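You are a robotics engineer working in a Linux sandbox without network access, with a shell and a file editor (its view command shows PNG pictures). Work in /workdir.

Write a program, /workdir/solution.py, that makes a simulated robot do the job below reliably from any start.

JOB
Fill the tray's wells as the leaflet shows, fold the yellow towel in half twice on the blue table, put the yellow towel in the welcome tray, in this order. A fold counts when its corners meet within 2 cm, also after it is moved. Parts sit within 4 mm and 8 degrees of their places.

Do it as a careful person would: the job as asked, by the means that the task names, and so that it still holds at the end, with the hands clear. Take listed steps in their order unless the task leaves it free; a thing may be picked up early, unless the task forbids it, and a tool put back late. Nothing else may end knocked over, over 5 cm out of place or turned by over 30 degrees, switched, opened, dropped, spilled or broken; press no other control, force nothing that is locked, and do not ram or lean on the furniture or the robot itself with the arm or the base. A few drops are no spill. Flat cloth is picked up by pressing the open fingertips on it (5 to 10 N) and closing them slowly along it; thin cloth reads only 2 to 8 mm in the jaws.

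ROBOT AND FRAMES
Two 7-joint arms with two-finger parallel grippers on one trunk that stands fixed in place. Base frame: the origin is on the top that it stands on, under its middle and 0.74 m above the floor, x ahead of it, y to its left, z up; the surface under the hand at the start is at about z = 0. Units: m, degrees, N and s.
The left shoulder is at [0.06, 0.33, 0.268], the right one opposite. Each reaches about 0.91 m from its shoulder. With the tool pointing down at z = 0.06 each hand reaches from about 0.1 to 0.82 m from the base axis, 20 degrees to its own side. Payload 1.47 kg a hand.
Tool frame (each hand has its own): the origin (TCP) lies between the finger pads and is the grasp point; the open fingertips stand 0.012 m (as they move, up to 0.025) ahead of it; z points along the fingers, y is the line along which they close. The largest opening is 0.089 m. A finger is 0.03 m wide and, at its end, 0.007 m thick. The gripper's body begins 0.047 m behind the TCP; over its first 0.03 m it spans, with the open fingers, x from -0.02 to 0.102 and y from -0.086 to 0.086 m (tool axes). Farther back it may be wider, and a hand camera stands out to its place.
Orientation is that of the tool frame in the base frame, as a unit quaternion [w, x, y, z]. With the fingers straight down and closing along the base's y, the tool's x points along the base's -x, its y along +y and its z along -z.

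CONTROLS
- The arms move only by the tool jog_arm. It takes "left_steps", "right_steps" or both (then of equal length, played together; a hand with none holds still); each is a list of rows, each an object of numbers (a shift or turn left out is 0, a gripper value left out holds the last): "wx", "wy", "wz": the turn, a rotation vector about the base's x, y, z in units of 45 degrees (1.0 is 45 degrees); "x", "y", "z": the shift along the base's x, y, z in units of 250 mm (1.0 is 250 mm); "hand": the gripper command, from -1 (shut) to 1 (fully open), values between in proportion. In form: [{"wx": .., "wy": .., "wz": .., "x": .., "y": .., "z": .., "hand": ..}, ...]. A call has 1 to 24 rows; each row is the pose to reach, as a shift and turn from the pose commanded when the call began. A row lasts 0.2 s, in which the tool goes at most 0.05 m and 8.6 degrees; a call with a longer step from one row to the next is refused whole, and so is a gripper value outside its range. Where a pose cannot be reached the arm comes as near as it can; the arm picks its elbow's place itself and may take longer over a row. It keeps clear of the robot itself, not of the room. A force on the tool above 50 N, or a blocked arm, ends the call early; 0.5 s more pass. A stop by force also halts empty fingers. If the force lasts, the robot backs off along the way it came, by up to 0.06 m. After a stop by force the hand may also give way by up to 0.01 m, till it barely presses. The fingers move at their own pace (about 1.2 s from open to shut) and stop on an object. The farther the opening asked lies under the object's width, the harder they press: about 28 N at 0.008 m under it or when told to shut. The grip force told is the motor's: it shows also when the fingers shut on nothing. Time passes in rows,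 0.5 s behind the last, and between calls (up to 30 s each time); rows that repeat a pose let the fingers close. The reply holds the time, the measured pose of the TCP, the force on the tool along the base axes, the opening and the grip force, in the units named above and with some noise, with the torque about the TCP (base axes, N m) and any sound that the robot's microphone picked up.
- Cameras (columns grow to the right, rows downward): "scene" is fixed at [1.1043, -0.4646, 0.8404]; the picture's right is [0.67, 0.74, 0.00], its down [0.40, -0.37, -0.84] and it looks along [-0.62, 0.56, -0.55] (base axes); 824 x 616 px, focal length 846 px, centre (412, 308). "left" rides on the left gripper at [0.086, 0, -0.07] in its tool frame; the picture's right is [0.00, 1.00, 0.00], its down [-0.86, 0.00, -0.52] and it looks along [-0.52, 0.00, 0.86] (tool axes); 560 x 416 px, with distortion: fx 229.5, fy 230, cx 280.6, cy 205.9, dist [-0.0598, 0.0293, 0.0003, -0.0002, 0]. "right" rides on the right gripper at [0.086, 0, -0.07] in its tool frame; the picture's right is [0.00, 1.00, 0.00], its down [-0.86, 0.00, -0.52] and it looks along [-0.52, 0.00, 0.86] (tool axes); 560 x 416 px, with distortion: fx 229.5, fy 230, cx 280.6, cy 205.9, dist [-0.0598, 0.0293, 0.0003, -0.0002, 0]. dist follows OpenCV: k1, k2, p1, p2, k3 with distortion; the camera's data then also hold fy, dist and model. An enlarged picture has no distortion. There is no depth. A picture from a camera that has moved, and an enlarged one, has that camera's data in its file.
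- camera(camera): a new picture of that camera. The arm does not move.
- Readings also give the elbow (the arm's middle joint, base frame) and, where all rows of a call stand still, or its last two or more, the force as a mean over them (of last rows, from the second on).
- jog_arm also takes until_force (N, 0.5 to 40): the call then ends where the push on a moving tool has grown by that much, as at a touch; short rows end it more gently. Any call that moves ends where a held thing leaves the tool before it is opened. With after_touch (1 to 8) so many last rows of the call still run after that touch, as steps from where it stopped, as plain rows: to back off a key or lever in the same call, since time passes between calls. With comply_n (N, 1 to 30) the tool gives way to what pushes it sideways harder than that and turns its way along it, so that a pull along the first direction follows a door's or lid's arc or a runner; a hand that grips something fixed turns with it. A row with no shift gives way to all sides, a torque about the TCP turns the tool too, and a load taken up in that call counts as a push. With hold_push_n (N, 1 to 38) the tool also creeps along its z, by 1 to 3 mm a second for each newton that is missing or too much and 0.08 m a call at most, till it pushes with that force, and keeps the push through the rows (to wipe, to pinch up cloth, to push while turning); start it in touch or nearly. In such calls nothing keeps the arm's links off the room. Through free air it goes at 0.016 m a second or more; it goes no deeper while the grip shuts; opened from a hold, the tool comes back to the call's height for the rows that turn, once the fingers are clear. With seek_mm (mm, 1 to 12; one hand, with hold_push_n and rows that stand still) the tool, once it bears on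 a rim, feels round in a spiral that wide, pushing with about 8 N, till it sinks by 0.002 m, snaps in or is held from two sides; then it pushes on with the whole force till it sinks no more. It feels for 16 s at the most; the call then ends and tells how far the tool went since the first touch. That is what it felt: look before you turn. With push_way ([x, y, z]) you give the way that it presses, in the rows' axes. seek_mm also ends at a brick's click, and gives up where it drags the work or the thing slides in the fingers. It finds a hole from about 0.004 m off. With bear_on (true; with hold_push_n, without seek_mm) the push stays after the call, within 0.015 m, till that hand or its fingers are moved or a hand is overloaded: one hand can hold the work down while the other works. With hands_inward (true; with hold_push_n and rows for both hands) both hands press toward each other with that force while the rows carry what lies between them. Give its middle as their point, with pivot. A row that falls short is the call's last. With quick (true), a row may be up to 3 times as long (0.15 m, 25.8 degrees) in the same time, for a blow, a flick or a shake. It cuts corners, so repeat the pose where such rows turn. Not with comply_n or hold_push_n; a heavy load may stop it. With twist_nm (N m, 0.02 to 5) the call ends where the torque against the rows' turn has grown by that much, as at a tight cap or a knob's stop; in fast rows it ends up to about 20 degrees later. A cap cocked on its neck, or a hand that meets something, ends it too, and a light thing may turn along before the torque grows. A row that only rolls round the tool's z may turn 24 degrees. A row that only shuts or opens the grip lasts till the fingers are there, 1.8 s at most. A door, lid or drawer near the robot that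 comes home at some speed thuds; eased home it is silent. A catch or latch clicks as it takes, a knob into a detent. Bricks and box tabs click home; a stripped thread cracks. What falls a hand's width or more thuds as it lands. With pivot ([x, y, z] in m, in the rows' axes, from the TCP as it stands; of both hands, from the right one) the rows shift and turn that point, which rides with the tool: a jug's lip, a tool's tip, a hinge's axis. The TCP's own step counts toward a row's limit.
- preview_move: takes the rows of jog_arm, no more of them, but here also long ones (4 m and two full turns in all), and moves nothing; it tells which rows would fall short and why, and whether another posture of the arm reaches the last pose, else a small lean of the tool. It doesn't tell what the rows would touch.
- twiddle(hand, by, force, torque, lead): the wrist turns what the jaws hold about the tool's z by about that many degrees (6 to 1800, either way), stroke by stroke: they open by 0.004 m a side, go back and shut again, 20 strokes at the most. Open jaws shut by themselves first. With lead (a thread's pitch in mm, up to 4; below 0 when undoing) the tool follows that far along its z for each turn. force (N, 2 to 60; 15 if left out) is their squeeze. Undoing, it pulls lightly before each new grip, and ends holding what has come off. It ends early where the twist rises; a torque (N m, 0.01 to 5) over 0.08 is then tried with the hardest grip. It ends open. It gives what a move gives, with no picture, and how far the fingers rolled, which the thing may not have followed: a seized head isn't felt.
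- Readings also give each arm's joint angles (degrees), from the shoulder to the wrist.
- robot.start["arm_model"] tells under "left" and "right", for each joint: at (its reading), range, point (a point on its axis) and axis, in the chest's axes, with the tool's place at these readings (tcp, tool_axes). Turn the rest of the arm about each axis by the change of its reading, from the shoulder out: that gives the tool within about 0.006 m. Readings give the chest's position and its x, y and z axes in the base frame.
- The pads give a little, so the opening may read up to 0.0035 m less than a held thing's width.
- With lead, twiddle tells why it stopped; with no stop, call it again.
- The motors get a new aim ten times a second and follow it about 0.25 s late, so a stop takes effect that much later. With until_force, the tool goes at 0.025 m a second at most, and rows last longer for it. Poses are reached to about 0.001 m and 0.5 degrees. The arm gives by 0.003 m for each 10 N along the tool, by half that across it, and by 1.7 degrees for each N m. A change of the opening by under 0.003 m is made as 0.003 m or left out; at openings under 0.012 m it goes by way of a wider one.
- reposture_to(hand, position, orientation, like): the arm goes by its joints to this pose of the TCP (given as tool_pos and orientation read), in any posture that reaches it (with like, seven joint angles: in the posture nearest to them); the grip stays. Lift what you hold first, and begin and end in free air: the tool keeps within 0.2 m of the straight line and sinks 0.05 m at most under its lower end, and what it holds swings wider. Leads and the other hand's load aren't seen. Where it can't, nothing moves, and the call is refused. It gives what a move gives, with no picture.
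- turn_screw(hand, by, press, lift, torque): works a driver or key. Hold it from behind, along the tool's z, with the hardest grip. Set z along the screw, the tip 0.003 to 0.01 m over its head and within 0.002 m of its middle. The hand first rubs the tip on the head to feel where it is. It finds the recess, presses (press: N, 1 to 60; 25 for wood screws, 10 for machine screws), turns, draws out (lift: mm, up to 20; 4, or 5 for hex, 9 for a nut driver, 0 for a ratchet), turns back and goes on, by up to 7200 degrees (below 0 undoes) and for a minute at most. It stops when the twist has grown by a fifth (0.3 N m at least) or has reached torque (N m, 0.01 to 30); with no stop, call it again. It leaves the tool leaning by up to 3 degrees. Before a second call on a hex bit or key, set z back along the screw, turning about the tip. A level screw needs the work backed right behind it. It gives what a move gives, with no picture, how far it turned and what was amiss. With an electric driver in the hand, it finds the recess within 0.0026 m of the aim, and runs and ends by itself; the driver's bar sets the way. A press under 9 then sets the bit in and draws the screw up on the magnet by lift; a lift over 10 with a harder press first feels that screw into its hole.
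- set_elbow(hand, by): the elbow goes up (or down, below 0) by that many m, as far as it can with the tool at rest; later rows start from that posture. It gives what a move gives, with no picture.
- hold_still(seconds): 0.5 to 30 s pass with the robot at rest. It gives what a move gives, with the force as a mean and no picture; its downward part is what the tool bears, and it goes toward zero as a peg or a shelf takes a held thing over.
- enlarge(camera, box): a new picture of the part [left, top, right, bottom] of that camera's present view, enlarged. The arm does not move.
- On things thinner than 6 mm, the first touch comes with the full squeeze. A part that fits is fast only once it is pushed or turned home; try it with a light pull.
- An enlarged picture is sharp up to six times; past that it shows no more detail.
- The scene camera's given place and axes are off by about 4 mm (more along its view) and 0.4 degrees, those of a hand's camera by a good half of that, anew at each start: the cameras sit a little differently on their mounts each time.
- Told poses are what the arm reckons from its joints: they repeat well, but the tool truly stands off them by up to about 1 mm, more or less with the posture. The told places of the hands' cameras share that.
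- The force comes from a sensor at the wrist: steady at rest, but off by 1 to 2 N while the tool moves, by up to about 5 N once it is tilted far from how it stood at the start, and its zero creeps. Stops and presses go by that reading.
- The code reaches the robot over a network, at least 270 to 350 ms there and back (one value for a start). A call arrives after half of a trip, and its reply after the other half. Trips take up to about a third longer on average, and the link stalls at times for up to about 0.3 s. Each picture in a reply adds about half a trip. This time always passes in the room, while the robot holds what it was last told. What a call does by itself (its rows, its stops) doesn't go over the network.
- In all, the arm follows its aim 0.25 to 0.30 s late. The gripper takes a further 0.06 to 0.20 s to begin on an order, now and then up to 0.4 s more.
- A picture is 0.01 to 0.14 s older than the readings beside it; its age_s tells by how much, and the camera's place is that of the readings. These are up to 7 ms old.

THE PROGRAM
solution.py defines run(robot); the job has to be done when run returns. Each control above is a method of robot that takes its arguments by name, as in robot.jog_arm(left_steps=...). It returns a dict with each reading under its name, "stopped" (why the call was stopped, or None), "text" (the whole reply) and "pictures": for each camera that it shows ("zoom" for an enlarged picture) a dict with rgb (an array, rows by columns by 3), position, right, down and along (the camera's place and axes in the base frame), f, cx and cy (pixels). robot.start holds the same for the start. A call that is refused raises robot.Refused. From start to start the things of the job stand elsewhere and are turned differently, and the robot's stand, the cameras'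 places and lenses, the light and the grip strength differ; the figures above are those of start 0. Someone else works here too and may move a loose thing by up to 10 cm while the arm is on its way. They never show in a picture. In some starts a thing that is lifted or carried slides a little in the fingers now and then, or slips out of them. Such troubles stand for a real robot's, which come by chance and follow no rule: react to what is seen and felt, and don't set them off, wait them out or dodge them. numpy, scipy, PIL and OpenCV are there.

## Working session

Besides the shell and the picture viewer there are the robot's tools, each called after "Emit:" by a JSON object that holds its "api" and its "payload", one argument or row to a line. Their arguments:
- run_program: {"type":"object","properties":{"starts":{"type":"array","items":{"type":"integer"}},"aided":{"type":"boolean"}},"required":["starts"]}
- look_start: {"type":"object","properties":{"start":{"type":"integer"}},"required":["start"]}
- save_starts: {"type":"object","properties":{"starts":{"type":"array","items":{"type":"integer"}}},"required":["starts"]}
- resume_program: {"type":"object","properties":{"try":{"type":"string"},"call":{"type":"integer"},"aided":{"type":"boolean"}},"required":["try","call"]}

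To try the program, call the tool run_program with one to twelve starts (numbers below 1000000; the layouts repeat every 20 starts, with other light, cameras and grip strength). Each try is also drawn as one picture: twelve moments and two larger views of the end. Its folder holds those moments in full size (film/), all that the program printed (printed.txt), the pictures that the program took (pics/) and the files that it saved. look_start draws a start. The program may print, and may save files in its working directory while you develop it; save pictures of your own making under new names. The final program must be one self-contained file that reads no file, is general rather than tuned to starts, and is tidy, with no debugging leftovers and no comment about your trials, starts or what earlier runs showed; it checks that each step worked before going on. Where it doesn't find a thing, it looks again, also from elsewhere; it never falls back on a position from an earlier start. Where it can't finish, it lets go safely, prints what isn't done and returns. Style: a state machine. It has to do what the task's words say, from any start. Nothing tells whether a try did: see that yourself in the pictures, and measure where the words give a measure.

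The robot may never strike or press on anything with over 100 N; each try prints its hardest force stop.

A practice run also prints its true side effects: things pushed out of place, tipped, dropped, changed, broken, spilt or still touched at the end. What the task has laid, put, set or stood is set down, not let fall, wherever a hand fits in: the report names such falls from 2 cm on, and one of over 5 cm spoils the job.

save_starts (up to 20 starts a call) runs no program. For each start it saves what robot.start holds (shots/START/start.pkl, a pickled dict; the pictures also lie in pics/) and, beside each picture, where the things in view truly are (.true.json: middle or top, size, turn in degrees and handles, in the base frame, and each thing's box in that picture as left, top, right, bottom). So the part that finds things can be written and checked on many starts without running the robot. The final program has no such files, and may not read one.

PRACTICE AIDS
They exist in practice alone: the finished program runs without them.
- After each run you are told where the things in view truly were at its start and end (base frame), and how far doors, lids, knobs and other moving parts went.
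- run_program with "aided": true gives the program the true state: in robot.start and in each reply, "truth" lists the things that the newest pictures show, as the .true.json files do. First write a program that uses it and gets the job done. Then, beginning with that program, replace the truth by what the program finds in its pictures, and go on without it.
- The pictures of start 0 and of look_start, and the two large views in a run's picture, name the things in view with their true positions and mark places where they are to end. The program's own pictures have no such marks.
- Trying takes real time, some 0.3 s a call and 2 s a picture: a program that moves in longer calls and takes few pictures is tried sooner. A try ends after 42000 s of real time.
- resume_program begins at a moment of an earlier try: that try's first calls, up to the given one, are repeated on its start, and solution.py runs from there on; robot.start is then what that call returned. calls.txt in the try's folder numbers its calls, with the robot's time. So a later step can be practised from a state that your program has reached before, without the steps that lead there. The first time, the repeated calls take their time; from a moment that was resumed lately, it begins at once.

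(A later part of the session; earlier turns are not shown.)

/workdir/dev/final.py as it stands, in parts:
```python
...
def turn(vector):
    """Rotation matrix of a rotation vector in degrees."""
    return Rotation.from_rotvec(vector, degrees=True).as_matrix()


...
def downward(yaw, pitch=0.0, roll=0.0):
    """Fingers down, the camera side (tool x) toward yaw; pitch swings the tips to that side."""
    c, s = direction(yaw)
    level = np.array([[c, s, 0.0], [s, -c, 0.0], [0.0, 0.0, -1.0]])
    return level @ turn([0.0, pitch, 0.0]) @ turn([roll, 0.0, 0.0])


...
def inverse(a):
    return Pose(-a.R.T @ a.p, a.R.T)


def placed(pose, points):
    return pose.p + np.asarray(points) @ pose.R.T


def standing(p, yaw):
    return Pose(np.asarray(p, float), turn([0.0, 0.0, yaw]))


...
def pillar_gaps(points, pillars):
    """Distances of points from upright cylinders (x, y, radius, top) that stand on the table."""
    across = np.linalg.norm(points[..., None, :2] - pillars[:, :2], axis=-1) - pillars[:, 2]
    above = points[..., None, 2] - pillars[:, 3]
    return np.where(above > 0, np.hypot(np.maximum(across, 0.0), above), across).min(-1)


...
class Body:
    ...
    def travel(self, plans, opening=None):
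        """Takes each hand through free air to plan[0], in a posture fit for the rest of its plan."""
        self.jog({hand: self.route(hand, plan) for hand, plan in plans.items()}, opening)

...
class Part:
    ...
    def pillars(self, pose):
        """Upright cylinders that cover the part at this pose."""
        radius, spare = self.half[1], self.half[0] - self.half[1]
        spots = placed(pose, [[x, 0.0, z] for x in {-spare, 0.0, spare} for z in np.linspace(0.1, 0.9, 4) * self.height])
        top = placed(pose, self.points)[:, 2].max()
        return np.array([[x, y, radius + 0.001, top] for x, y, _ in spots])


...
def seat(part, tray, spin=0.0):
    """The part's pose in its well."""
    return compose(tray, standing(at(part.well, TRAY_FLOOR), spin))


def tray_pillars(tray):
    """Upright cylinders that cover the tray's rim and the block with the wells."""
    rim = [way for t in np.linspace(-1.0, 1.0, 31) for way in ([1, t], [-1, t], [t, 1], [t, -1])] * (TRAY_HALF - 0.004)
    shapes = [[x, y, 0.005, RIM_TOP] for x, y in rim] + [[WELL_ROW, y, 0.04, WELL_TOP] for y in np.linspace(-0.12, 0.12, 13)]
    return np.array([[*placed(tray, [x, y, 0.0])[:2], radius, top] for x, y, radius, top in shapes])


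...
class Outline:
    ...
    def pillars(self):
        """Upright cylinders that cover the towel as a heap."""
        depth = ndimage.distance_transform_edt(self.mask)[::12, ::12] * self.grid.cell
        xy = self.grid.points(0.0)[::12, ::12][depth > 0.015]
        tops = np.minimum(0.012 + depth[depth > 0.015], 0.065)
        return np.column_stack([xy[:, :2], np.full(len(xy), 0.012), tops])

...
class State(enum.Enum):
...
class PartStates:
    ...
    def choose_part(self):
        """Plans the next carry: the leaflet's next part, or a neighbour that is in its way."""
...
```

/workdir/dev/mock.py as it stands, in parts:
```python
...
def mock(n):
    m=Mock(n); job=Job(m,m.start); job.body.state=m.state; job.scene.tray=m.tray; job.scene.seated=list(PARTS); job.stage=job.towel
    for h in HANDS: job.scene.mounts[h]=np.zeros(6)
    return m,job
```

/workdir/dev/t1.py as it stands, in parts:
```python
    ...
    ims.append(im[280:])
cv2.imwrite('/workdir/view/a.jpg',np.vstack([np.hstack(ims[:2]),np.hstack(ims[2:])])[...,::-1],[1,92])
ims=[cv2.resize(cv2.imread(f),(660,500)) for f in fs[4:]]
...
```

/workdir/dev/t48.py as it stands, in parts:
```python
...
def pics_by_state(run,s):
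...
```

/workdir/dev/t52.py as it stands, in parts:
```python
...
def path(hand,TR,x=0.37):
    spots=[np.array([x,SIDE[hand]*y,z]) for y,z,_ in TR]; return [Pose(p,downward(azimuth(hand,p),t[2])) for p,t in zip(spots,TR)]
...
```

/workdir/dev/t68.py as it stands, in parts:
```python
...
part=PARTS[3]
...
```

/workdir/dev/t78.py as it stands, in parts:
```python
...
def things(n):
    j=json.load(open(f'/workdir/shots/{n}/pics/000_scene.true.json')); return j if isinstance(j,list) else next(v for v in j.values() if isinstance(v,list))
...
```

```bash
cd /workdir/dev; sed -n 75,335p p1_motion.py; grep -n -B12 -A3 "RECOVER" ../runs/064_start62/log.txt | cut -c1-170 | head -40
```

```text
    """Fingers down, the camera side (tool x) toward yaw; pitch swings the tips to that side."""
    c, s = direction(yaw)
    level = np.array([[c, s, 0.0], [s, -c, 0.0], [0.0, 0.0, -1.0]])
    return level @ turn([0.0, pitch, 0.0]) @ turn([roll, 0.0, 0.0])


PARKED = {"left": Pose(np.array([0.43, 0.58, 0.32]), downward(0.0)),
          "right": Pose(np.array([0.33, -0.62, 0.32]), downward(-45.0))}


def compose(a, b):
    return Pose(a.p + a.R @ b.p, a.R @ b.R)


def inverse(a):
    return Pose(-a.R.T @ a.p, a.R.T)


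def placed(pose, points):
    return pose.p + np.asarray(points) @ pose.R.T


def standing(p, yaw):
    return Pose(np.asarray(p, float), turn([0.0, 0.0, yaw]))


def raised(pose, by):
    return Pose(pose.p + by * UP, pose.R)


def apart(a, b):
    return float(np.linalg.norm(a.p[:2] - b.p[:2]))


def azimuth(hand, p):
    return heading(np.asarray(p)[:2] - SHOULDER[hand])


def tip_reach(opening):
    """How far the fingertips stand ahead of the TCP at this opening."""
    sine = -0.151 + opening / 0.11
    return 0.025 - 0.055 * (0.9885 - np.sqrt(1 - sine ** 2))


def rows_between(a, b, step, swing=7.5):
    angle = np.linalg.norm(turn_between(a.R, b.R))
    return max(1, int(np.ceil(max(np.linalg.norm(b.p - a.p) / step, angle / swing))))


def line(a, b, step=0.04, rows=None):
    """Poses along the straight way from a to b, without a."""
    rows = rows or rows_between(a, b, step)
    spin = turn_between(a.R, b.R)
    return [Pose(a.p + (b.p - a.p) * k / rows, turn(spin * k / rows) @ a.R) for k in range(1, rows + 1)]


def polyline(poses, step=0.04):
    return [pose for a, b in zip(poses, poses[1:]) for pose in line(a, b, step)]


def arc(hand, a, b, wide=False):
    """A way from a to b round the shoulder that never winds the wrist past its stop.

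    It keeps back from the table's front, unless it is to go wide round the arm's base.
    """
    def polar(pose):
        lean = Rotation.align_vectors([pose.R[:, 2]], [-UP])[0]
        angle = azimuth(hand, pose.p)
        wrist = wrap(heading(lean.inv().apply(pose.R[:, 0])) - angle)
        radius = np.linalg.norm(pose.p[:2] - SHOULDER[hand])
        return np.array([angle, radius, pose.p[2], wrist, *lean.as_rotvec(degrees=True)])

    first, last = polar(a), polar(b)
    swing = abs(last[0] - first[0])

    def pose_at(u):
        c = first + (last - first) * u
        radius = c[1] + max(0.0, (0.42 if wide else 0.33) - c[1]) * min(1.0, 4 * u, 4 * (1 - u)) * (swing > 25.0 or wide)
        if not wide:
            front = max(0.41, a.p[0] - swing * u / 200.0, b.p[0] - swing * (1 - u) / 200.0)
            radius = min(radius, (front - SHOULDER[hand][0]) / max(direction(c[0])[0], 0.1))
        return Pose(at(SHOULDER[hand] + radius * direction(c[0]), c[2]), turn(c[4:]) @ downward(c[0] + c[3]))

    fine = [pose_at(u) for u in np.linspace(0, 1, 41)]
    effort = [max(np.linalg.norm(n.p - m.p) / 0.045, np.linalg.norm(turn_between(m.R, n.R)) / 7.5, 1e-6)
              for m, n in zip(fine, fine[1:])]
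    total = np.concatenate([[0.0], np.cumsum(effort)])
    marks = np.linspace(0, total[-1], int(np.ceil(total[-1])) + 1)[1:]
    return [pose_at(u) for u in np.interp(marks, total, np.linspace(0, 1, 41))]


def staging(hand, pose):
    """A free pose on the way to or from this one, where the arm can change its posture."""
    angle = azimuth(hand, pose.p)
    free = SIDE[hand] * np.clip(SIDE[hand] * angle, -25.0, 45.0)
    return Pose(at(SHOULDER[hand] + 0.44 * direction(free), max(pose.p[2], 0.26)), turn([0.0, 0.0, free - angle]) @ pose.R)


def way_in(hand, path):
    free = staging(hand, path[0])
    return [free] + arc(hand, free, path[0]) + path[1:]


# ----------------------------------------------------------------------------
# Arms
# ----------------------------------------------------------------------------

# Balls (x, y, z, radius; tool frame) that cover the gripper's body, its camera and the wrist.
HAND_BALLS = np.array([[0.0, 0.0, -0.085, 0.04], [0.0, 0.0, -0.14, 0.047], [0.0, 0.0, -0.2, 0.048],
                       [0.0, 0.0, -0.255, 0.052], [0.078, 0.0, -0.072, 0.026], [-0.038, 0.0, -0.11, 0.028],
                       [0.0, 0.052, -0.062, 0.024], [0.0, -0.052, -0.062, 0.024]])
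FINGER_BALLS = np.array([[0.0, 0.038, -0.013, 0.03], [0.0, -0.038, -0.013, 0.03]])
# The cylinders round the arms' bases that the robot keeps its hands out of.
GUARDS = np.array([[*SHOULDER[hand], 0.078, 0.32] for hand in HANDS])


def pillar_gaps(points, pillars):
    """Distances of points from upright cylinders (x, y, radius, top) that stand on the table."""
    across = np.linalg.norm(points[..., None, :2] - pillars[:, :2], axis=-1) - pillars[:, 2]
    above = points[..., None, 2] - pillars[:, 3]
    return np.where(above > 0, np.hypot(np.maximum(across, 0.0), above), across).min(-1)


def furniture_gaps(points):
    """Distances of points from the table, the walls, the arms' bases, the camera post and the leaflet."""
    x, y, z = np.moveaxis(points, -1, 0)
    feet = np.array([[0.02, 0.0, 0.043, 0.1], [*SHOULDER["left"], 0.052, 0.32], [*SHOULDER["right"], 0.052, 0.32],
                     [*SHOULDER["left"], 0.066, 0.012], [*SHOULDER["right"], 0.066, 0.012]])
    post = np.hypot(x - 0.018 + 0.16 * z, y) - 0.017
    leaflet = np.maximum(0.834 * (x - 0.047) + 0.551 * z, 0.39 - y)
    table = np.maximum(z, x - TABLE_FRONT)
    return np.min([table, x + 0.17, 1.04 - y, pillar_gaps(points, feet), post, leaflet], 0)


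class ArmModel:
    """Foresees an arm's joints along a path, for many postures at once."""

    def __init__(self, hand, model, chest):
        self.hand = hand
        self.zero = np.array(model["at"])
        self.limits = np.array(model["range"])
        self.points = np.array(model["point"]) + chest
        self.axes = np.array([unit(axis) for axis in model["axis"]])
        self.tcp = np.array(model["tcp"]) + chest
        self.tool = Rotation.from_matrix(np.array(model["tool_axes"]).T).as_matrix()
        self.cross = np.array([np.cross(np.eye(3), axis) for axis in self.axes])
        self.neighbour = None    # the balls that cover the other arm

    def forward(self, q):
        """Joint points, joint axes, TCP and tool orientation for postures q (n by 7)."""
        angles = np.radians(q - self.zero)[:, :, None, None]
        spins = np.eye(3) + np.sin(angles) * self.cross + (1 - np.cos(angles)) * (self.cross @ self.cross)
        R, shift = np.tile(np.eye(3), (len(q), 1, 1)), np.zeros((len(q), 3))
        points, axes = [], []
        for j in range(7):
            points.append(R @ self.points[j] + shift)
            axes.append(R @ self.axes[j])
            R = R @ spins[:, j]
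            shift = points[-1] - R @ self.points[j]
        return np.stack(points, 1), np.stack(axes, 1), R @ self.tcp + shift, R @ self.tool

    def solve(self, q, pose, rounds=2, keep_first=False):
        """Least joint motion from q toward the pose, as the arm itself moves; also the miss."""
        q = q.copy()
        for done in range(rounds + 1):
            points, axes, tcp, R = self.forward(q)
            error = np.hstack([pose.p - tcp, Rotation.from_matrix(pose.R @ R.transpose(0, 2, 1)).as_rotvec()])
            if done == rounds:
                return q, np.linalg.norm(error * [1, 1, 1, 0.1, 0.1, 0.1], axis=1)
            Jt = np.concatenate([np.cross(axes, tcp[:, None] - points), axes], 2)
            if keep_first:
                Jt[:, 0] = 0.0
            gram = Jt.transpose(0, 2, 1) @ Jt + 1e-6 * np.eye(6)
            step = np.degrees(Jt @ np.linalg.solve(gram, error[..., None]))[..., 0]
            q += step / np.maximum(1.0, np.abs(step).max(1, keepdims=True) / 25.0)

    def balls(self, q):
        """Centres and radii of balls that cover the hand, the forearm and the upper arm, and the elbow."""
        points, axes, tcp, R = self.forward(q)
        shoulder, elbow, wrist = points[:, None, 1], points[:, None, 3], points[:, None, 5]
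        hand = np.vstack([FINGER_BALLS, HAND_BALLS])
        centres = [tcp[:, None] + hand[:, :3] @ R.transpose(0, 2, 1),
                   wrist + SIDE[self.hand] * np.arange(0.0, 0.31, 0.06)[:, None] * axes[:, None, 4],
                   elbow + np.linspace(0.0, 0.8, 5)[:, None] * (shoulder - elbow),
                   shoulder + np.array([[-0.07], [0.07]]) * axes[:, None, 1]]
        return np.hstack(centres), np.concatenate([hand[:, 3], [0.058] * 6, [0.08] * 5, [0.05] * 2]), points

    def margin(self, q):
        """Room (m) left to the furniture, the other arm, its own shoulder and the joint stops; below 0 there is none."""
        centres, radii, points = self.balls(q)
        elbow, hand, lower = points[:, 3], slice(0, 10), slice(2, 16)
        room = 2 * (furniture_gaps(centres[:, lower]) - radii[lower]).min(1) - 0.012
        others, other_radii = self.neighbour
        apart = (np.linalg.norm(centres[:, :, None] - others, axis=3) - radii[:, None] - other_radii).min((1, 2))
        guard = np.minimum((pillar_gaps(centres[:, hand], GUARDS) - radii[hand]).min(1), apart - 0.025)
        wall = np.minimum(elbow[:, 0] - ELBOW_MIN_X, points[:, 2, 0] - ELBOW_MIN_X + 0.04)
        post = np.hypot(elbow[:, 0] - 0.02 + 0.16 * elbow[:, 2], elbow[:, 1]) - 0.085
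        stops = np.minimum(q - self.limits[:, 0], self.limits[:, 1] - q).min(1)
        forearm, housing = np.linspace(centres[:, 10], centres[:, 13], 10), 1.3 * centres[:, -2:] - 0.3 * points[:, None, 1]
        folded = np.linalg.norm(forearm[:, :, None] - housing, axis=3).min((0, 2)) - 0.127
        stretch = q[:, 3] - 32.0
        height = elbow[:, 2] - np.where(elbow[:, 1] > 0.4, 0.38, 0.28)
        return np.min([room, AMPLE + 0.4 * guard, wall, post, folded, height, (stops - 1.5) * 0.004, stretch * 0.002], 0)

    def postures(self, pose):
        """Elbow-up postures that reach the pose, with the elbow swung to various sides."""
        sign = -SIDE[self.hand]
        toward = azimuth(self.hand, pose.p - 0.25 * pose.R[:, 2])
        swings = np.arange(-105.0, 106.0, 10.0)
        q = np.zeros((len(swings), 7))
        q[:] = [0.0, -15.0, 0.0, 115.0, 0.0, 70.0, -sign * wrap(heading(pose.R[:, 1]) + 90.0 - toward)]
        q[:, 0], q[:, 2] = sign * (toward + swings), -sign * swings * 0.8
        q, miss = self.solve(q, pose, rounds=14, keep_first=True)
        q[:, 6] = wrap(q[:, 6])
        return q[(miss < 0.001) & (self.margin(q) > 0) & (np.abs(q[:, 4]) < 120) & (q[:, 5] > 5)]

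    def trace(self, q, path):
        """The postures at the end of a jogged path and the least margin on the way."""
        margin = np.full(len(q), 1.0)
        for pose in path:
            q, miss = self.solve(q, pose)
            margin = np.minimum(margin, np.where(miss < 0.004, self.margin(q), -1.0))
        return q, margin

    def good_postures(self, path, near, spare=0.0):
        """The postures at path[0] from which the rest can be jogged, the safest first."""
        q = self.postures(path[0])
        if not len(q):
            return q
        margin = np.minimum(self.margin(q), self.trace(q, path[1:])[1])
        merit = np.minimum(margin, 0.04) - 5e-5 * np.abs(q - near).sum(1) - 1e-4 * np.abs(q[:, 4])
        return q[[k for k in np.argsort(-merit) if margin[k] > spare]]

    def halfway(self, q0, q1):
        """The posture half way between two, with the tool brought up to their height."""
        _, _, (a, middle, b), turns = self.forward(np.linspace(q0, q1, 3))
        return self.solve((q0 + q1)[None] / 2, Pose(at(middle, max(middle[2], (a[2] + b[2]) / 2)), turns[1]), rounds=6)[0][0]

    def joint_route(self, q0, q1):
        """Postures to pass on a joint move from q0 to q1 that stays high and off the wall, or None."""
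        allowed = min(0.0, self.margin(q0[None])[0]) - 0.004
        ends = self.forward(np.array([q0, q1]))[2]
        floor = max(min(0.19, ends[0, 2] - 0.005), ends[:, 2].min() - 0.06)
        toward = np.mean([azimuth(self.hand, p) for p in ends])
        stretched = np.array([-SIDE[self.hand] * toward, 5.0, 0.0, 85.0, 0.0, 90.0, (q0[6] + q1[6]) / 2])

        def leg(a, b, splits):
            q = np.linspace(a, b, 17)
            tcp = self.forward(q)[2]
            if (self.margin(q).min() >= allowed and tcp[:, 2].min() >= max(floor, tcp[[0, -1], 2].min() - 0.035)
                    and np.linalg.norm(tcp - np.linspace(tcp[0], tcp[-1], 17), axis=1).max() <= 0.15):
                return [b]
            return via(a, self.halfway(a, b), b, splits - 1) if splits else None

        def via(a, middle, b, splits):
            first = leg(a, middle, splits)
            second = first and leg(middle, b, splits)
            return second and first + second

        return leg(q0, q1, 1) or via(q0, stretched, q1, 1) or via(q0, stretched, q1, 2)

165-146 t=250/273 jog_arm {'left_steps': 5}  |l [0.2694, -0.0656, 0.0955] o=0.0488 F=[0.0, 0.2, -1.4]
166-147 t=253/275 jog_arm {'left_steps': 1, 'until_force': 3}  |l [0.2683, -0.0654, 0.0686] o=0.0488 F=[-0.3, 0.2, -0.4] stopped in row 1 (left hand): the force on the to
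167-148 t=254/277 jog_arm {'left_steps': 1}  |l [0.2684, -0.0653, 0.0686] o=0.07 F=[0.1, 0.3, -1.2]
168-149 t=256/278 jog_arm {'left_steps': 4}  |l [0.2683, -0.0654, 0.144] o=0.07 F=[0.4, 0.3, -1.2]
169-# CHOOSE 149
170-# TAKE 149
171-150 t=0/278 preview_move {'left_steps': 24} 
172-151 t=258/279 jog_arm {'left_steps': 3}  |l [0.2701, -0.0708, 0.1398] o=0.07 F=[0.4, 0.1, 0.3]
173-152 t=0/280 camera {'camera': 'left'} 
174-153 t=260/281 jog_arm {'left_steps': 1}  |l [0.2685, -0.071, 0.1251] o=0.07 F=[0.1, 0.2, 0.2]
175-154 t=264/283 jog_arm {'left_steps': 2, 'until_force': 6}  |l [0.2694, -0.0716, 0.0551] o=0.07 F=[0.1, 0.0, 0.3]
176-155 t=266/285 jog_arm {'left_steps': 1}  |l [0.2693, -0.0715, 0.0549] o=0.042 F=[0.2, 0.0, 0.1]
177:# RECOVER 155
178-156 t=267/285 hold_still {'seconds': 0.5} 
179-157 t=269/286 jog_arm {'left_steps': 1}  |l [0.2693, -0.0715, 0.0549] o=0.07 F=[0.1, 0.0, 0.1]
180-158 t=270/287 jog_arm {'left_steps': 3}  |l [0.269, -0.0715, 0.14] o=0.07 F=[0.2, 0.1, -0.2]
```

```bash
cd /workdir/dev; sed -n 135,225p ../runs/064_start62/log.txt | grep -v preview | cut -c1-140; python3 - <<'E'
from t48 import *
P=pics_by_state('064',62); ims=[]
k=[i for i,(st,fs) in enumerate(P) if st=='RECOVER'][0]
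for st,fs in P[k-5:k+6]:
    for f in fs:
        im=cv2.imread(f); cv2.putText(im,st+' '+os.path.basename(f),(5,20),0,0.6,(255,255,255),2); ims.append(im)
ims=ims[:9]
while len(ims)%3: ims.append(ims[0]*0)
cv2.imwrite('/workdir/view/a.jpg',np.vstack([np.hstack(ims[k:k+3]) for k in range(0,len(ims),3)]))
E
```

```text
117 t=0/228 camera {'camera': 'left'} 
119 t=216/231 jog_arm {'left_steps': 4}  |l [0.3869, 0.4785, 0.1938] o=0.0488 F=[-0.3, 0.8, -1.6]
120 t=0/231 camera {'camera': 'left'} 
122 t=221/236 jog_arm {'left_steps': 4}  |l [0.4293, 0.5784, 0.3197] o=0.0488 F=[-0.2, 0.4, -0.7]
123 t=0/237 camera {'camera': 'left'} 
125 t=224/239 jog_arm {'left_steps': 4}  |l [0.386, 0.4787, 0.1925] o=0.0488 F=[-0.5, 0.8, -1.2]
126 t=0/240 camera {'camera': 'left'} 
128 t=227/244 jog_arm {'left_steps': 4}  |l [0.4298, 0.5801, 0.3208] o=0.0488 F=[0.1, 0.1, -0.7]
129 t=0/245 camera {'camera': 'left'} 
131 t=230/247 jog_arm {'left_steps': 4}  |l [0.3857, 0.4788, 0.1926] o=0.0488 F=[-0.3, 0.6, -1.9]
132 t=0/248 camera {'camera': 'left'} 
134 t=233/252 jog_arm {'left_steps': 4}  |l [0.4295, 0.5812, 0.321] o=0.0488 F=[-0.3, 0.1, -0.5]
135 t=0/253 camera {'camera': 'left'} 
137 t=236/256 jog_arm {'left_steps': 4}  |l [0.3861, 0.4777, 0.1922] o=0.0488 F=[0.1, 0.8, -1.2]
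138 t=0/257 camera {'camera': 'left'} 
140 t=240/261 jog_arm {'left_steps': 4}  |l [0.4295, 0.5809, 0.3197] o=0.0488 F=[-0.1, 0.4, -0.2]
141 t=0/261 camera {'camera': 'left'} 
# SET_DOWN 141
142 t=245/266 reposture_to {'hand': 'left'}  |l [0.4593, 0.1443, 0.2597] o=0.0488 F=[0.0, 0.8, -1.3]
144 t=248/269 jog_arm {'left_steps': 8}  |l [0.2697, -0.0671, 0.1885] o=0.0488 F=[0.3, 0.2, -1.4]
145 t=0/270 camera {'camera': 'left'} 
146 t=250/273 jog_arm {'left_steps': 5}  |l [0.2694, -0.0656, 0.0955] o=0.0488 F=[0.0, 0.2, -1.4]
147 t=253/275 jog_arm {'left_steps': 1, 'until_force': 3}  |l [0.2683, -0.0654, 0.0686] o=0.0488 F=[-0.3, 0.2, -0.4] stopped in row 1 (left 
148 t=254/277 jog_arm {'left_steps': 1}  |l [0.2684, -0.0653, 0.0686] o=0.07 F=[0.1, 0.3, -1.2]
149 t=256/278 jog_arm {'left_steps': 4}  |l [0.2683, -0.0654, 0.144] o=0.07 F=[0.4, 0.3, -1.2]
# CHOOSE 149
# TAKE 149
151 t=258/279 jog_arm {'left_steps': 3}  |l [0.2701, -0.0708, 0.1398] o=0.07 F=[0.4, 0.1, 0.3]
152 t=0/280 camera {'camera': 'left'} 
153 t=260/281 jog_arm {'left_steps': 1}  |l [0.2685, -0.071, 0.1251] o=0.07 F=[0.1, 0.2, 0.2]
154 t=264/283 jog_arm {'left_steps': 2, 'until_force': 6}  |l [0.2694, -0.0716, 0.0551] o=0.07 F=[0.1, 0.0, 0.3]
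155 t=266/285 jog_arm {'left_steps': 1}  |l [0.2693, -0.0715, 0.0549] o=0.042 F=[0.2, 0.0, 0.1]
# RECOVER 155
156 t=267/285 hold_still {'seconds': 0.5} 
157 t=269/286 jog_arm {'left_steps': 1}  |l [0.2693, -0.0715, 0.0549] o=0.07 F=[0.1, 0.0, 0.1]
158 t=270/287 jog_arm {'left_steps': 3}  |l [0.269, -0.0715, 0.14] o=0.07 F=[0.2, 0.1, -0.2]
# CHOOSE 158
# SEARCH 158
160 t=276/291 jog_arm {'left_steps': 17}  |l [0.4303, 0.5786, 0.3194] o=0.07 F=[0.2, 0.0, 0.1]
162 t=280/293 jog_arm {'right_steps': 14}  |r [0.2679, -0.0714, 0.2796] o=0.0888 F=[0.3, 0.1, 0.1]
163 t=0/294 camera {'camera': 'right'} 
165 t=285/299 jog_arm {'right_steps': 6}  |r [0.2596, -0.011, 0.1999] o=0.0888 F=[0.5, -0.1, -0.1]
166 t=0/299 camera {'camera': 'right'} 
# CHOOSE 166
# TAKE 166
168 t=294/308 jog_arm {'right_steps': 19}  |r [0.3297, -0.6204, 0.3205] o=0.0888 F=[0.0, 0.1, 0.0]
169 t=298/311 reposture_to {'hand': 'left'}  |l [0.4595, 0.1441, 0.2608] o=0.07 F=[0.0, 0.8, -2.4]
171 t=302/313 jog_arm {'left_steps': 8}  |l [0.2598, -0.047, 0.1407] o=0.07 F=[0.4, 0.0, -2.7]
172 t=0/313 camera {'camera': 'left'} 
173 t=305/317 jog_arm {'left_steps': 1}  |l [0.2593, -0.0496, 0.1271] o=0.07 F=[0.6, 0.4, -2.6]
174 t=310/320 jog_arm {'left_steps': 3, 'until_force': 6}  |l [0.2581, -0.0499, 0.0286] o=0.07 F=[0.5, 0.4, -2.6]
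175 t=312/322 jog_arm {'left_steps': 1}  |l [0.258, -0.0499, 0.0288] o=0.0492 F=[0.3, 0.5, -2.5]
176 t=315/325 jog_arm {'left_steps': 8}  |l [0.2579, -0.0501, 0.1435] o=0.0492 F=[0.5, 0.4, -3.3]
# SET_DOWN 176
177 t=318/328 jog_arm {'left_steps': 7}  |l [0.4591, 0.1425, 0.2595] o=0.0492 F=[0.2, 0.8, -3.1]
178 t=320/330 reposture_to {'hand': 'left'}  |l [0.5479, 0.3359, 0.32] o=0.0492 F=[-0.1, 0.8, -0.3]
179 t=323/333 reposture_to {'hand': 'left'}  |l [0.4594, 0.144, 0.2601] o=0.0492 F=[0.5, -0.2, 0.4]
181 t=326/336 jog_arm {'left_steps': 9}  |l [0.2789, -0.087, 0.1492] o=0.0492 F=[0.8, 0.3, 0.5]
182 t=0/337 camera {'camera': 'left'} 
183 t=329/339 jog_arm {'left_steps': 5}  |l [0.2799, -0.089, 0.0622] o=0.0492 F=[0.0, 0.2, 0.7]
184 t=332/342 jog_arm {'left_steps': 1, 'until_force': 3}  |l [0.2814, -0.0898, 0.0319] o=0.0492 F=[0.4, 0.7, 2.2] stopped in row 1 (left ha
185 t=333/343 jog_arm {'left_steps': 1}  |l [0.2806, -0.0891, 0.0319] o=0.07 F=[0.4, 0.1, 1.2]
186 t=335/344 jog_arm {'left_steps': 5}  |l [0.2813, -0.0887, 0.1444] o=0.07 F=[0.4, 0.2, 1.1]
# CHOOSE 186
# TAKE 186
187 t=338/347 jog_arm {'left_steps': 8}  |l [0.4586, 0.1435, 0.2598] o=0.07 F=[0.2, 0.0, 1.0]
188 t=342/349 reposture_to {'hand': 'left'}  |l [0.4586, 0.1433, 0.2594] o=0.07 F=[0.2, 0.4, 0.2]
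190 t=345/351 jog_arm {'left_steps': 9}  |l [0.2701, -0.0697, 0.1396] o=0.07 F=[0.1, 0.5, -0.4]
191 t=0/352 camera {'camera': 'left'} 
192 t=347/353 jog_arm {'left_steps': 1}  |l [0.273, -0.0719, 0.126] o=0.07 F=[0.1, 0.4, 0.0]
193 t=350/355 jog_arm {'left_steps': 2, 'until_force': 6}  |l [0.2739, -0.0715, 0.0546] o=0.07 F=[0.2, 0.4, 0.2]
194 t=353/357 jog_arm {'left_steps': 1}  |l [0.274, -0.0717, 0.0551] o=0.0488 F=[0.1, 0.5, 0.3]
195 t=355/360 jog_arm {'left_steps': 8}  |l [0.2728, -0.0706, 0.1706] o=0.0488 F=[0.3, 0.4, -0.6]
# SEAT 195
```

View /workdir/view/a.jpg

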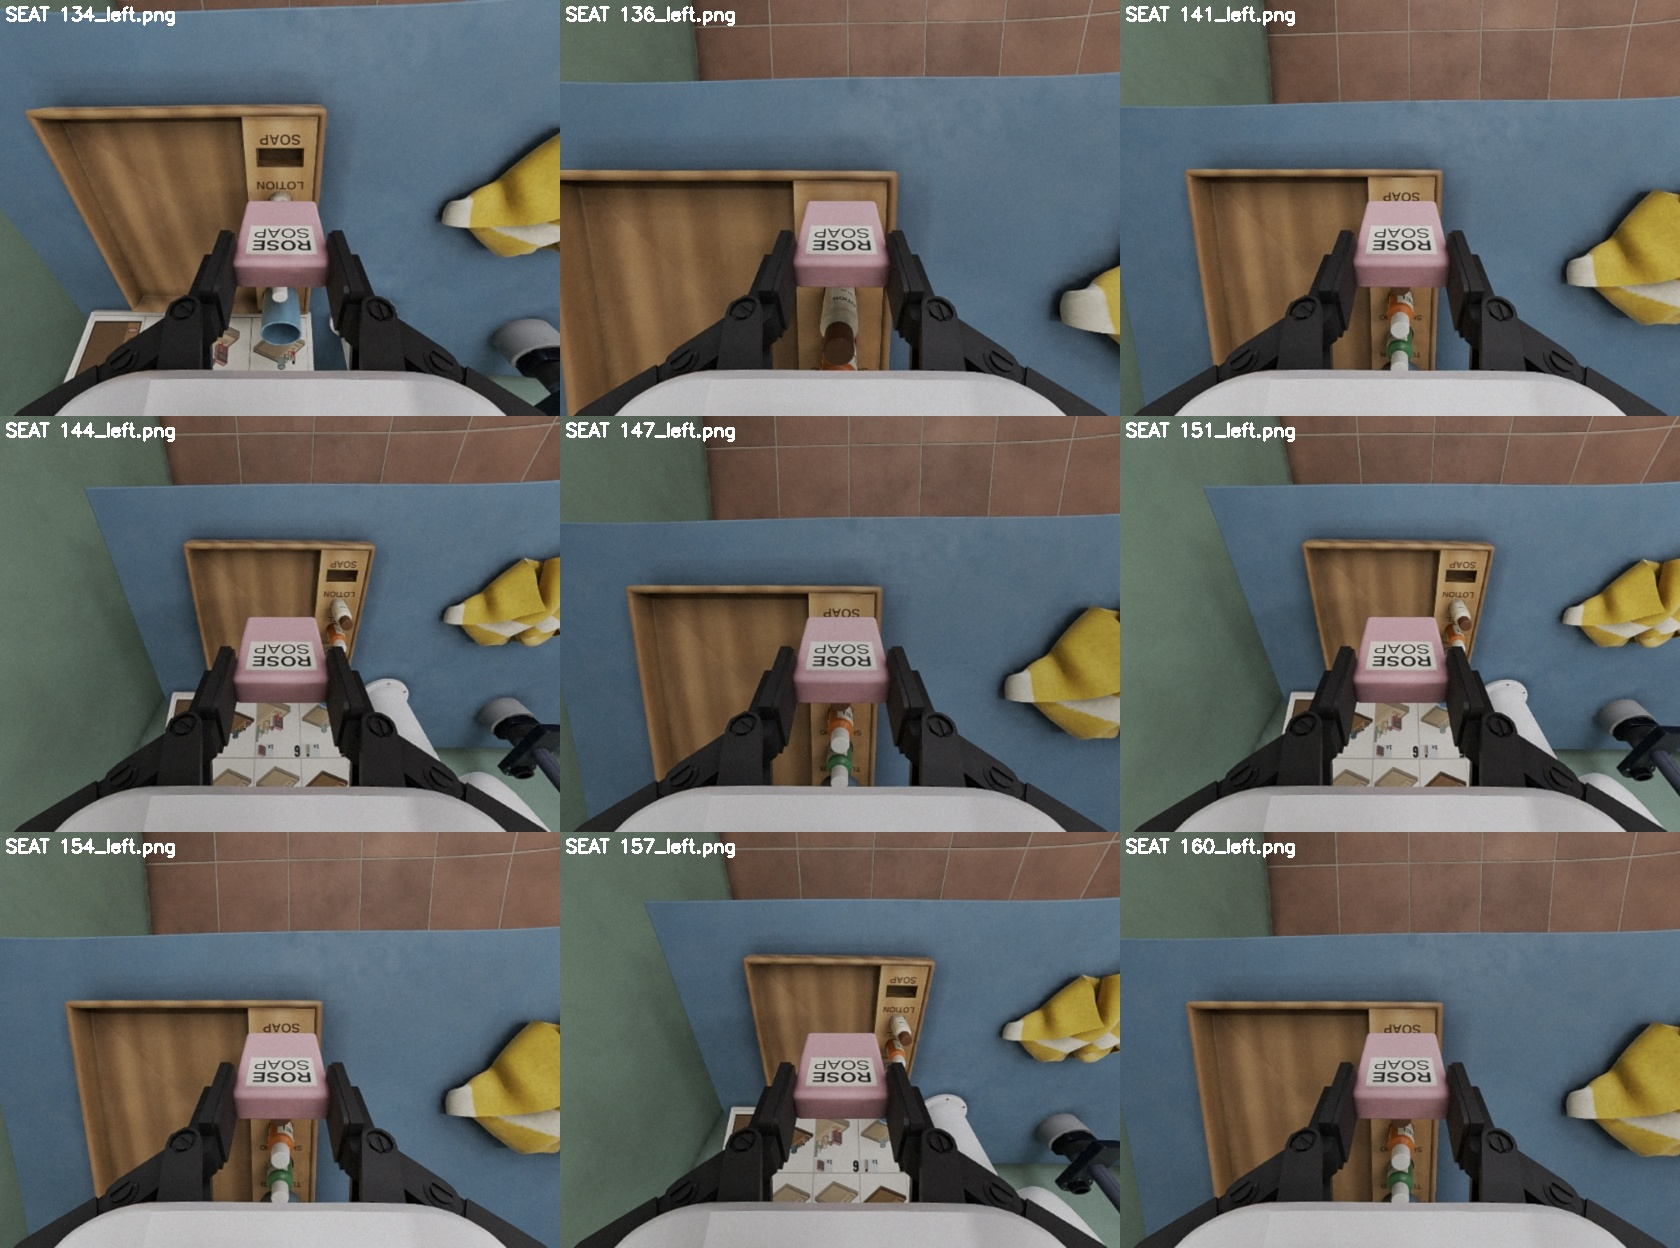

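```bash
cd /workdir/dev; cat t78.py; cat mock.py; sed -n '/^def find_part/,/^def /p' p3c_find.py; sed -n 28,102p p3_things.py; grep -ln "lying\|fallen" t*.py
```

```text
"""parts flow on the mock, with true places"""
from mock import *
import sys,io,contextlib,p6_parts
def things(n):
    j=json.load(open(f'/workdir/shots/{n}/pics/000_scene.true.json')); return j if isinstance(j,list) else next(v for v in j.values() if isinstance(v,list))
def flow(n,tray=None):
    m,job=mock(n); sc=job.scene; P=job.parts; b=job.body; job.stage=P; sc.seated=[]
    if tray is not None: sc.tray=m.tray=tray
    for t in things(n):
        for p in PARTS:
            if p.name in t['name']: sc.places[p]=standing(at(t['centre'],0),t['yaw'])
        if 'towel' in t['name']: sc.heap=np.array([[*t['centre'][:2],0.085,0.06]])
    b.travel({'left':[lookout(0.22)],'right':[PARKED['right']]})
    sc.look=lambda h: None; sc.find_again=lambda p,v: sc.places[p]; sc.see_tray=lambda *a: True
    def seek(*a):
        sc.park('left')
        if P.tries['push']>m.pushes/2: 
            m.pushes+=1
            if m.pushes%2==0:
                st=next(tray_pushes(sc.empty()[0],sc.tray)); sc.tray=Pose(sc.tray.p+TRAY_SHIFT*unit(st[2].p-st[1].p),sc.tray.R)
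        return True
    m.pushes=0; sc.seek_tray=seek
    p6_parts.part_in_hand=lambda *a: None; p6_parts.tray_by_wells=lambda v,t,*a:(t,1.0); p6_parts.well_shows=lambda *a:'part'
    st=State.CHOOSE; out=[]; buf=io.StringIO(); m.floor=-1
    with contextlib.redirect_stdout(buf):
      for k in range(60):
        if st is State.TAKE: m.held=P.carry.width
        if st in(State.SEAT,State.SET_DOWN):
            P.lower_part=lambda goal,above: b.move({P.carry.hand:compose(goal,P.carry.hold)})
        m.log=[]; nx=job.step(st)
        if st is not State.CHOOSE: out.append(st.name[:3].lower()+(f':{P.carry.part.name[:3]}{P.carry.hand[0]}{round(-np.degrees(np.arcsin(-P.carry.hold.R[2,0])))}' if st is State.TAKE else '')+''.join(m.log).replace('j',''))
        st=nx
        if st is State.CHECK_WELLS: break
    return ' '.join(out),buf.getvalue().split('\n')[:3]
if __name__=='__main__':
    for n in eval(sys.argv[1]):
        t0=time.time(); print(n,*flow(n),round(time.time()-t0),flush=True)
"""kinematic mock robot with synthetic pictures of a flat rectangle"""
from t31 import *
class Mock:
    class Refused(Exception): pass
    def __init__(s,n):
        s.start=pickle.load(open(f'/workdir/shots/{n}/start.pkl','rb')); s.state={k:v for k,v in s.start.items() if k!='pictures'}
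        s.b=Body(s); s.q={h:s.b.joints(h) for h in HANDS}; s.o=dict.fromkeys(HANDS,0.089); s.rect=None; s.tray=tray_of(n); s.log=[]; s.minz=[]; s.held=0.006; s.sync()
    def pose(s,h):
        _,_,p,R=s.b.arms[h].forward(s.q[h][None]); return Pose(p[0],R[0])
    def sync(s,stopped=None):
        for h in HANDS:
            P=s.pose(h); x,y,z,w=Rotation.from_matrix(P.R).as_quat()
            s.state={**s.state,h+'_tool_pos':P.p.tolist(),h+'_orientation':[w,x,y,z],h+'_joint angles':s.q[h].tolist(),h+'_opening':max(s.o[h],s.held),'stopped':stopped,'text':'','pictures':{}}
        return s.state
    def jog_arm(s,**k):
        stopped=None
        for h in HANDS:
            rows=k.get(h+'_steps')
            if not rows: continue
            if len(rows)>24: raise s.Refused('rows')
            P=last=s.pose(h)
            for r in rows:
                T=Pose(P.p+0.25*np.array([r.get(c,0) for c in 'xyz']),turn(45*np.array([r.get('w'+c,0) for c in 'xyz']))@P.R)
                if np.linalg.norm(T.p-last.p)>0.05 or np.linalg.norm(turn_between(T.R,last.R))>8.6: raise s.Refused('step')
                last=T
                if 'until_force' in k and (T.p[2]<getattr(s,"floor",0.03) or T.p[1]*SIDE[h]>0.2 and T.p[2]>0.3): stopped='as was asked'; break
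                s.q[h]=s.b.arms[h].solve(s.q[h][None],T,3)[0][0]
                if 'hand' in r: s.o[h]=(r['hand']+1)/2*0.089
        s.log.append('j'); return s.sync(stopped)
    def preview_move(s,**k): return {'text':'ok'}
    def hold_still(s,**k): return s.sync()
    def reposture_to(s,hand,position,orientation,like):
        q=np.linspace(s.q[hand],like,17); s.minz.append(round(float(s.b.arms[hand].forward(q)[2][:,2].min()),2)); s.q[hand]=np.array(like); s.log.append('R'); return s.sync()
    def camera(s,camera):
        pic=dict(s.start['pictures'][camera]); P=s.pose(camera); A=np.array([[0,1,0],[-0.857,0,-0.515],[-0.515,0,0.857]])@P.R.T
        pic.update(position=placed(P,CAMERA_IN_TOOL),right=A[0],down=A[1],along=A[2]); v=View(pic)
        px=np.stack(np.meshgrid(np.arange(560),np.arange(416)),-1); im=np.zeros((416,560,3),np.uint8); im[:]=(108,131,151)
        w=v.on_level(px,0.024); l=(w-s.tray.p)@s.tray.R; im[(np.abs(l[...,:2])<TRAY_HALF).all(-1)]=(150,110,65)
        if s.rect:
            pose,half,z=s.rect; l=(v.on_level(px,z)-pose.p)@pose.R; im[(np.abs(l[...,:2])<half).all(-1)]=(220,190,60)
        return {**s.sync(),'pictures':{camera:{**pic,'rgb':im}}}
    def enlarge(s,camera,box):
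        pic=s.camera(camera)['pictures'][camera]; l,t,r,b=box; k=3
        return {'pictures':{'zoom':{**pic,'rgb':cv2.resize(pic['rgb'][t:b,l:r],None,fx=k,fy=k),'f':pic['f']*k,'fy':pic['fy']*k,'cx':(pic['cx']-l)*k,'cy':(pic['cy']-t)*k}},'text':''}
def mock(n):
    m=Mock(n); job=Job(m,m.start); job.body.state=m.state; job.scene.tray=m.tray; job.scene.seated=list(PARTS); job.stage=job.towel
    for h in HANDS: job.scene.mounts[h]=np.zeros(6)
    return m,job
def find_part(part, views, spots, fallen=False):
    """The likeliest pose of a part over these spots of the table, and its merit."""
    def score(middles, turns):
        return colour_scores(part, views, middles, turns)

    hints = [cv2.dilate(view.colour(part.pieces[-1][1] if part.name == "lotion" else part.pieces[0][1]), disc(12))
             for view in views]
    trials = []
    for R, height in rests(part, fallen):
        for lift in (0.0, 0.025) if fallen else (0.0,):
            middles = spots + (height + lift) * UP
            hinted = [view.sees(middles) * view.sample(hint, middles) for view, hint in zip(views, hints)]
            middles = middles[np.max(hinted, 0) > 0.7]
            if len(middles):
                scores = score(middles, np.tile(R, (len(middles), 1, 1)))
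                trials += [(scores[k], middles[k], R, lift) for k in np.argsort(-scores)[:12]]
    trials.sort(key=lambda trial: -trial[0])
    tried, found = [], [(None, 0.0)]
    for _, middle, R, lift in trials:
        if len(tried) >= (7 if fallen else 3):
            break
        if any(np.linalg.norm(middle - m) < 0.02 and R[:, 2] @ S[:, 2] > 0.8 and abs(R[2, 1] - S[2, 1]) < 0.5
               for m, S in tried):
            continue
        tried.append((middle, R))
        for free in ([True] if lift else [False, True] if fallen else [False]):
            _, centre, S = climb(score, middle, R, np.array([6, 6, 8, 12, 12, 12] if free else [5, 5, 0, 0, 0, 10]))
            pose = settle_part(part, views, Pose(centre - S @ part.middle, S), free)
            if placed(pose, part.points)[:, 2].min() > -0.006:
                found.append((pose, part_merit(part, views, pose) * (0.85 if free else 1.0)))
    return max(found, key=lambda entry: entry[1])


def level_search(view, image, points, weights, around, shifts, yaws):
    corner = np.array(size) / 2 - radius + radius * ways
    points = np.vstack([corner * signs for signs in itertools.product((-1, 1), repeat=3)])
    return (points + [0, 0, size[2] / 2]) / 1000


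class Part:
    """A part's shape (convex pieces with their colours) and its well. Its origin is under its foot."""

    def __init__(self, name, pieces, grip_height, well_y, well_half, step):
        self.name, self.pieces, self.grip_height = name, pieces, grip_height
        self.well, self.well_half = np.array([WELL_ROW, well_y]), np.array(well_half)
        self.step = step         # it looks alike when turned by multiples of this angle
        self.points = np.vstack([points for points, _ in pieces])
        self.half = self.points.max(0)[:2]
        self.height = self.points[:, 2].max()
        self.is_round = step < 90
        self.middle = self.height / 2 * UP
        self.skin, self.normals, self.paints = self.sample_skin()

    def sample_skin(self):
        """Points all over the surface, their normals and the colours that each may have."""
        ways = Rotation.random(90, random_state=1).apply(UP) * [*self.half, self.height / 2]
        faces = ConvexHull(self.points).equations
        along = ways @ faces[:, :3].T
        reach = np.where(along > 1e-9, -(faces[:, 3] + faces[:, :3] @ self.middle) / np.maximum(along, 1e-9), np.inf)
        skin, normals = self.middle + 0.9 * reach.min(1)[:, None] * ways, faces[reach.argmin(1), :3]
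        (body, colour), (_, top_colour) = self.pieces[0], self.pieces[-1]
        paints = []
        for point, normal in zip(skin, normals):
            level = point[2] / body[:, 2].max()
            if level > 1 or normal[2] > 0.9:
                paints.append((top_colour,))
                point[:2] *= 0.75 if level > 1 else 1.0
            elif len(self.pieces) == 1 and abs(normal[1]) > 0.9 and level > 0.42 and abs(point[0]) < 0.018:
                paints.append(("label",))
            else:
                paints.append((colour, "label") if top_colour in ("white", "brown") and level > 0.35 else (colour,))
        return skin, normals, paints

    def width(self, across):
        return float(np.ptp(self.points @ across))

    def pillars(self, pose):
        """Upright cylinders that cover the part at this pose."""
        radius, spare = self.half[1], self.half[0] - self.half[1]
        spots = placed(pose, [[x, 0.0, z] for x in {-spare, 0.0, spare} for z in np.linspace(0.1, 0.9, 4) * self.height])
        top = placed(pose, self.points)[:, 2].max()
        return np.array([[x, y, radius + 0.001, top] for x, y, _ in spots])


# In the leaflet's order.
PARTS = [
    Part("tumbler", [(lathe([(27.4, 0), (28.1, 84.6)]), "blue"), (lathe([(25.7, 84.7)]), "hollow")],
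         0.062, 0.1156, (0.0285, 0.0285), 15),
    Part("shampoo", bottle(15.4, 53.4, 61.0, 77.2, "green", "white"), 0.054, 0.0487, (0.0165, 0.0165), 15),
    Part("gel", bottle(14.1, 60.6, 67.8, 84.2, "orange", "white"), 0.056, -0.0043, (0.0152, 0.0152), 15),
    Part("lotion", bottle(13.1, 67.5, 74.6, 91.2, "white", "brown"), 0.060, -0.0553, (0.014, 0.014), 15),
    Part("soap", [(rounded_box((48.4, 18.9, 61.3), 2.8), "pink")], 0.055, -0.1099, (0.0256, 0.0106), 180),
]


def seat(part, tray, spin=0.0):
    """The part's pose in its well."""
    return compose(tray, standing(at(part.well, TRAY_FLOOR), spin))


def tray_pillars(tray):
    """Upright cylinders that cover the tray's rim and the block with the wells."""
    rim = [way for t in np.linspace(-1.0, 1.0, 31) for way in ([1, t], [-1, t], [t, 1], [t, -1])] * (TRAY_HALF - 0.004)
    shapes = [[x, y, 0.005, RIM_TOP] for x, y in rim] + [[WELL_ROW, y, 0.04, WELL_TOP] for y in np.linspace(-0.12, 0.12, 13)]
    return np.array([[*placed(tray, [x, y, 0.0])[:2], radius, top] for x, y, radius, top in shapes])


def is_upright(pose):
    return pose.R[2, 2] > 0.95
t17.py
t24.py
t68.py
t72.py
```

```bash
cd /workdir/dev; cat t72.py; sed -n '/^def rests/,/^def /p' p3c_find.py; cat > t79.py <<'E'
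"""Monte Carlo: can a fallen part be planned for?"""
from mock import *
from t78 import things
import sys
rng=np.random.default_rng(int(sys.argv[1])); bad=[]; N=0
for n in eval(sys.argv[2]):
    m,job=mock(n); sc=job.scene; P=job.parts; b=job.body; job.stage=P
    b.travel({'left':[PARKED['left']],'right':[PARKED['right']]})
    home={}
    for t in things(n):
        for p in PARTS:
            if p.name in t['name']: home[p]=standing(at(t['centre'],0),t['yaw'])
        if 'towel' in t['name']: heap=np.array([[*t['centre'][:2],0.085,0.06]])
    for rep in range(int(sys.argv[3])):
        k=rng.integers(5); part=PARTS[k]
        if part not in home: continue
        sc.seated=PARTS[:k]; sc.places={p:home[p] for p in PARTS[k+1:] if p in home}; sc.heap=heap
        if rng.random()<0.4: c=home[part].p[:2]
        else:
            path=arc('left',Pose(at(home[part].p,0.17),downward(0)),Pose(at(seat(part,sc.tray).p,0.17),downward(0))); c=path[int(rng.uniform(0.1,0.65)*len(path))].p[:2]
        for _ in range(100):
            mid=c+rng.normal(0,0.05,2); yaw=rng.uniform(0,360); R=turn([0,0,yaw])@turn([90,0,0]); pose=Pose(at(mid-(R@part.middle)[:2],part.half[1]),R)
            pl=part.pillars(pose); pts=np.c_[pl[:,:2],np.full(len(pl),0.012)]
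            obst=np.vstack([tray_pillars(sc.tray),*[p.pillars(q) for p,q in sc.places.items()],heap])
            feet=np.array([[0.02,0,0.043,0.1],[0.06,0.33,0.066,0.3],[0.06,-0.33,0.066,0.3]])
            if mid[0]<0.515 and (pillar_gaps(pts,np.vstack([obst,feet]))-pl[:,2]).min()>0 and (np.abs(placed(inverse(sc.tray),at(mid,0))[:2])>TRAY_HALF).any(): break
        else: continue
        sc.places[part]=pose; P.tries.clear(); P.failed=[]; t0=time.time(); st=P.choose_part(); N+=1
        if st is not State.TAKE or P.carry.part is not part:
            print(n,part.name,mid.round(3),round(yaw),st.name,P.carry and P.carry.part.name,'gap tray %.3f feet %.3f'%((pillar_gaps(pts,tray_pillars(sc.tray))-pl[:,2]).min(),(pillar_gaps(pts,feet)-pl[:,2]).min()),round(time.time()-t0),flush=True)
print('N',N)
E
(timeout 560 python3 t79.py 0 "range(0,10)" 12 > o0.txt 2>&1 &); timeout 560 python3 t79.py 1 "range(10,20)" 12 > o1.txt 2>&1; sleep 5; cat o0.txt o1.txt
```

```text
from t68 import *
# lay-down fallback through the states, on the mock
for yaw in (142,232):
    sc.places={part:lying((0.08,0.134),yaw)}; truth=sc.places[part]; P.failed=[]
    sc.find_again=lambda p,v: sc.places[p]; m.held=0.0259; m.floor=0.015
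    import p6_parts; p6_parts.part_in_hand=lambda *a: None
    st=State.CHOOSE; P.tries[PARTS[4],'missed']=1
    for k in range(6):
        nx=job.step(st); print(st.name,nx.name,P.carry.hand,body.pose(P.carry.hand).p.round(3),{p.name:(q.p.round(3),q.R[2].round(2)) for p,q in sc.places.items()}); st=nx
def rests(part, fallen):
    """The ways in which a part can rest on a level top, as (orientation, height of its middle)."""
    ways = [([0, 0, 0], part.height / 2, 360 if part.is_round else 15, 180)]
    if fallen:
        ways += [([0, 90, 0], part.half[0], 20, 360), ([0, 180, 0], part.height / 2, 360 if part.is_round else 15, 180)]
        ways += [] if part.is_round else [([90, 0, 0], part.half[1], 20, 360)]
    return [(turn([0, 0, yaw]) @ turn(tip), height) for tip, height, step, span in ways for yaw in range(0, span, step)]


def refine_part(part, views, pose, free=False, reaches=(5, 3, 2, 1.5)):
0 shampoo [ 0.136 -0.079] 195 TAKE soap gap tray 0.476 feet 0.060 0
1 tumbler [0.254 0.086] 66 TAKE shampoo gap tray 0.390 feet 0.155 0
13 gel [0.427 0.039] 42 TAKE soap gap tray 0.475 feet 0.331 0
13 gel [0.509 0.082] 61 TAKE soap gap tray 0.452 feet 0.398 0
13 tumbler [0.413 0.076] 130 TAKE soap gap tray 0.433 feet 0.299 0
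14 tumbler [0.408 0.023] 335 TAKE soap gap tray 0.352 feet 0.301 0
17 lotion [-0.026 -0.218] 30 CHOOSE None gap tray 0.618 feet 0.025 1
18 tumbler [0.469 0.436] 289 CHOOSE None gap tray 0.017 feet 0.294 0
N 120
```

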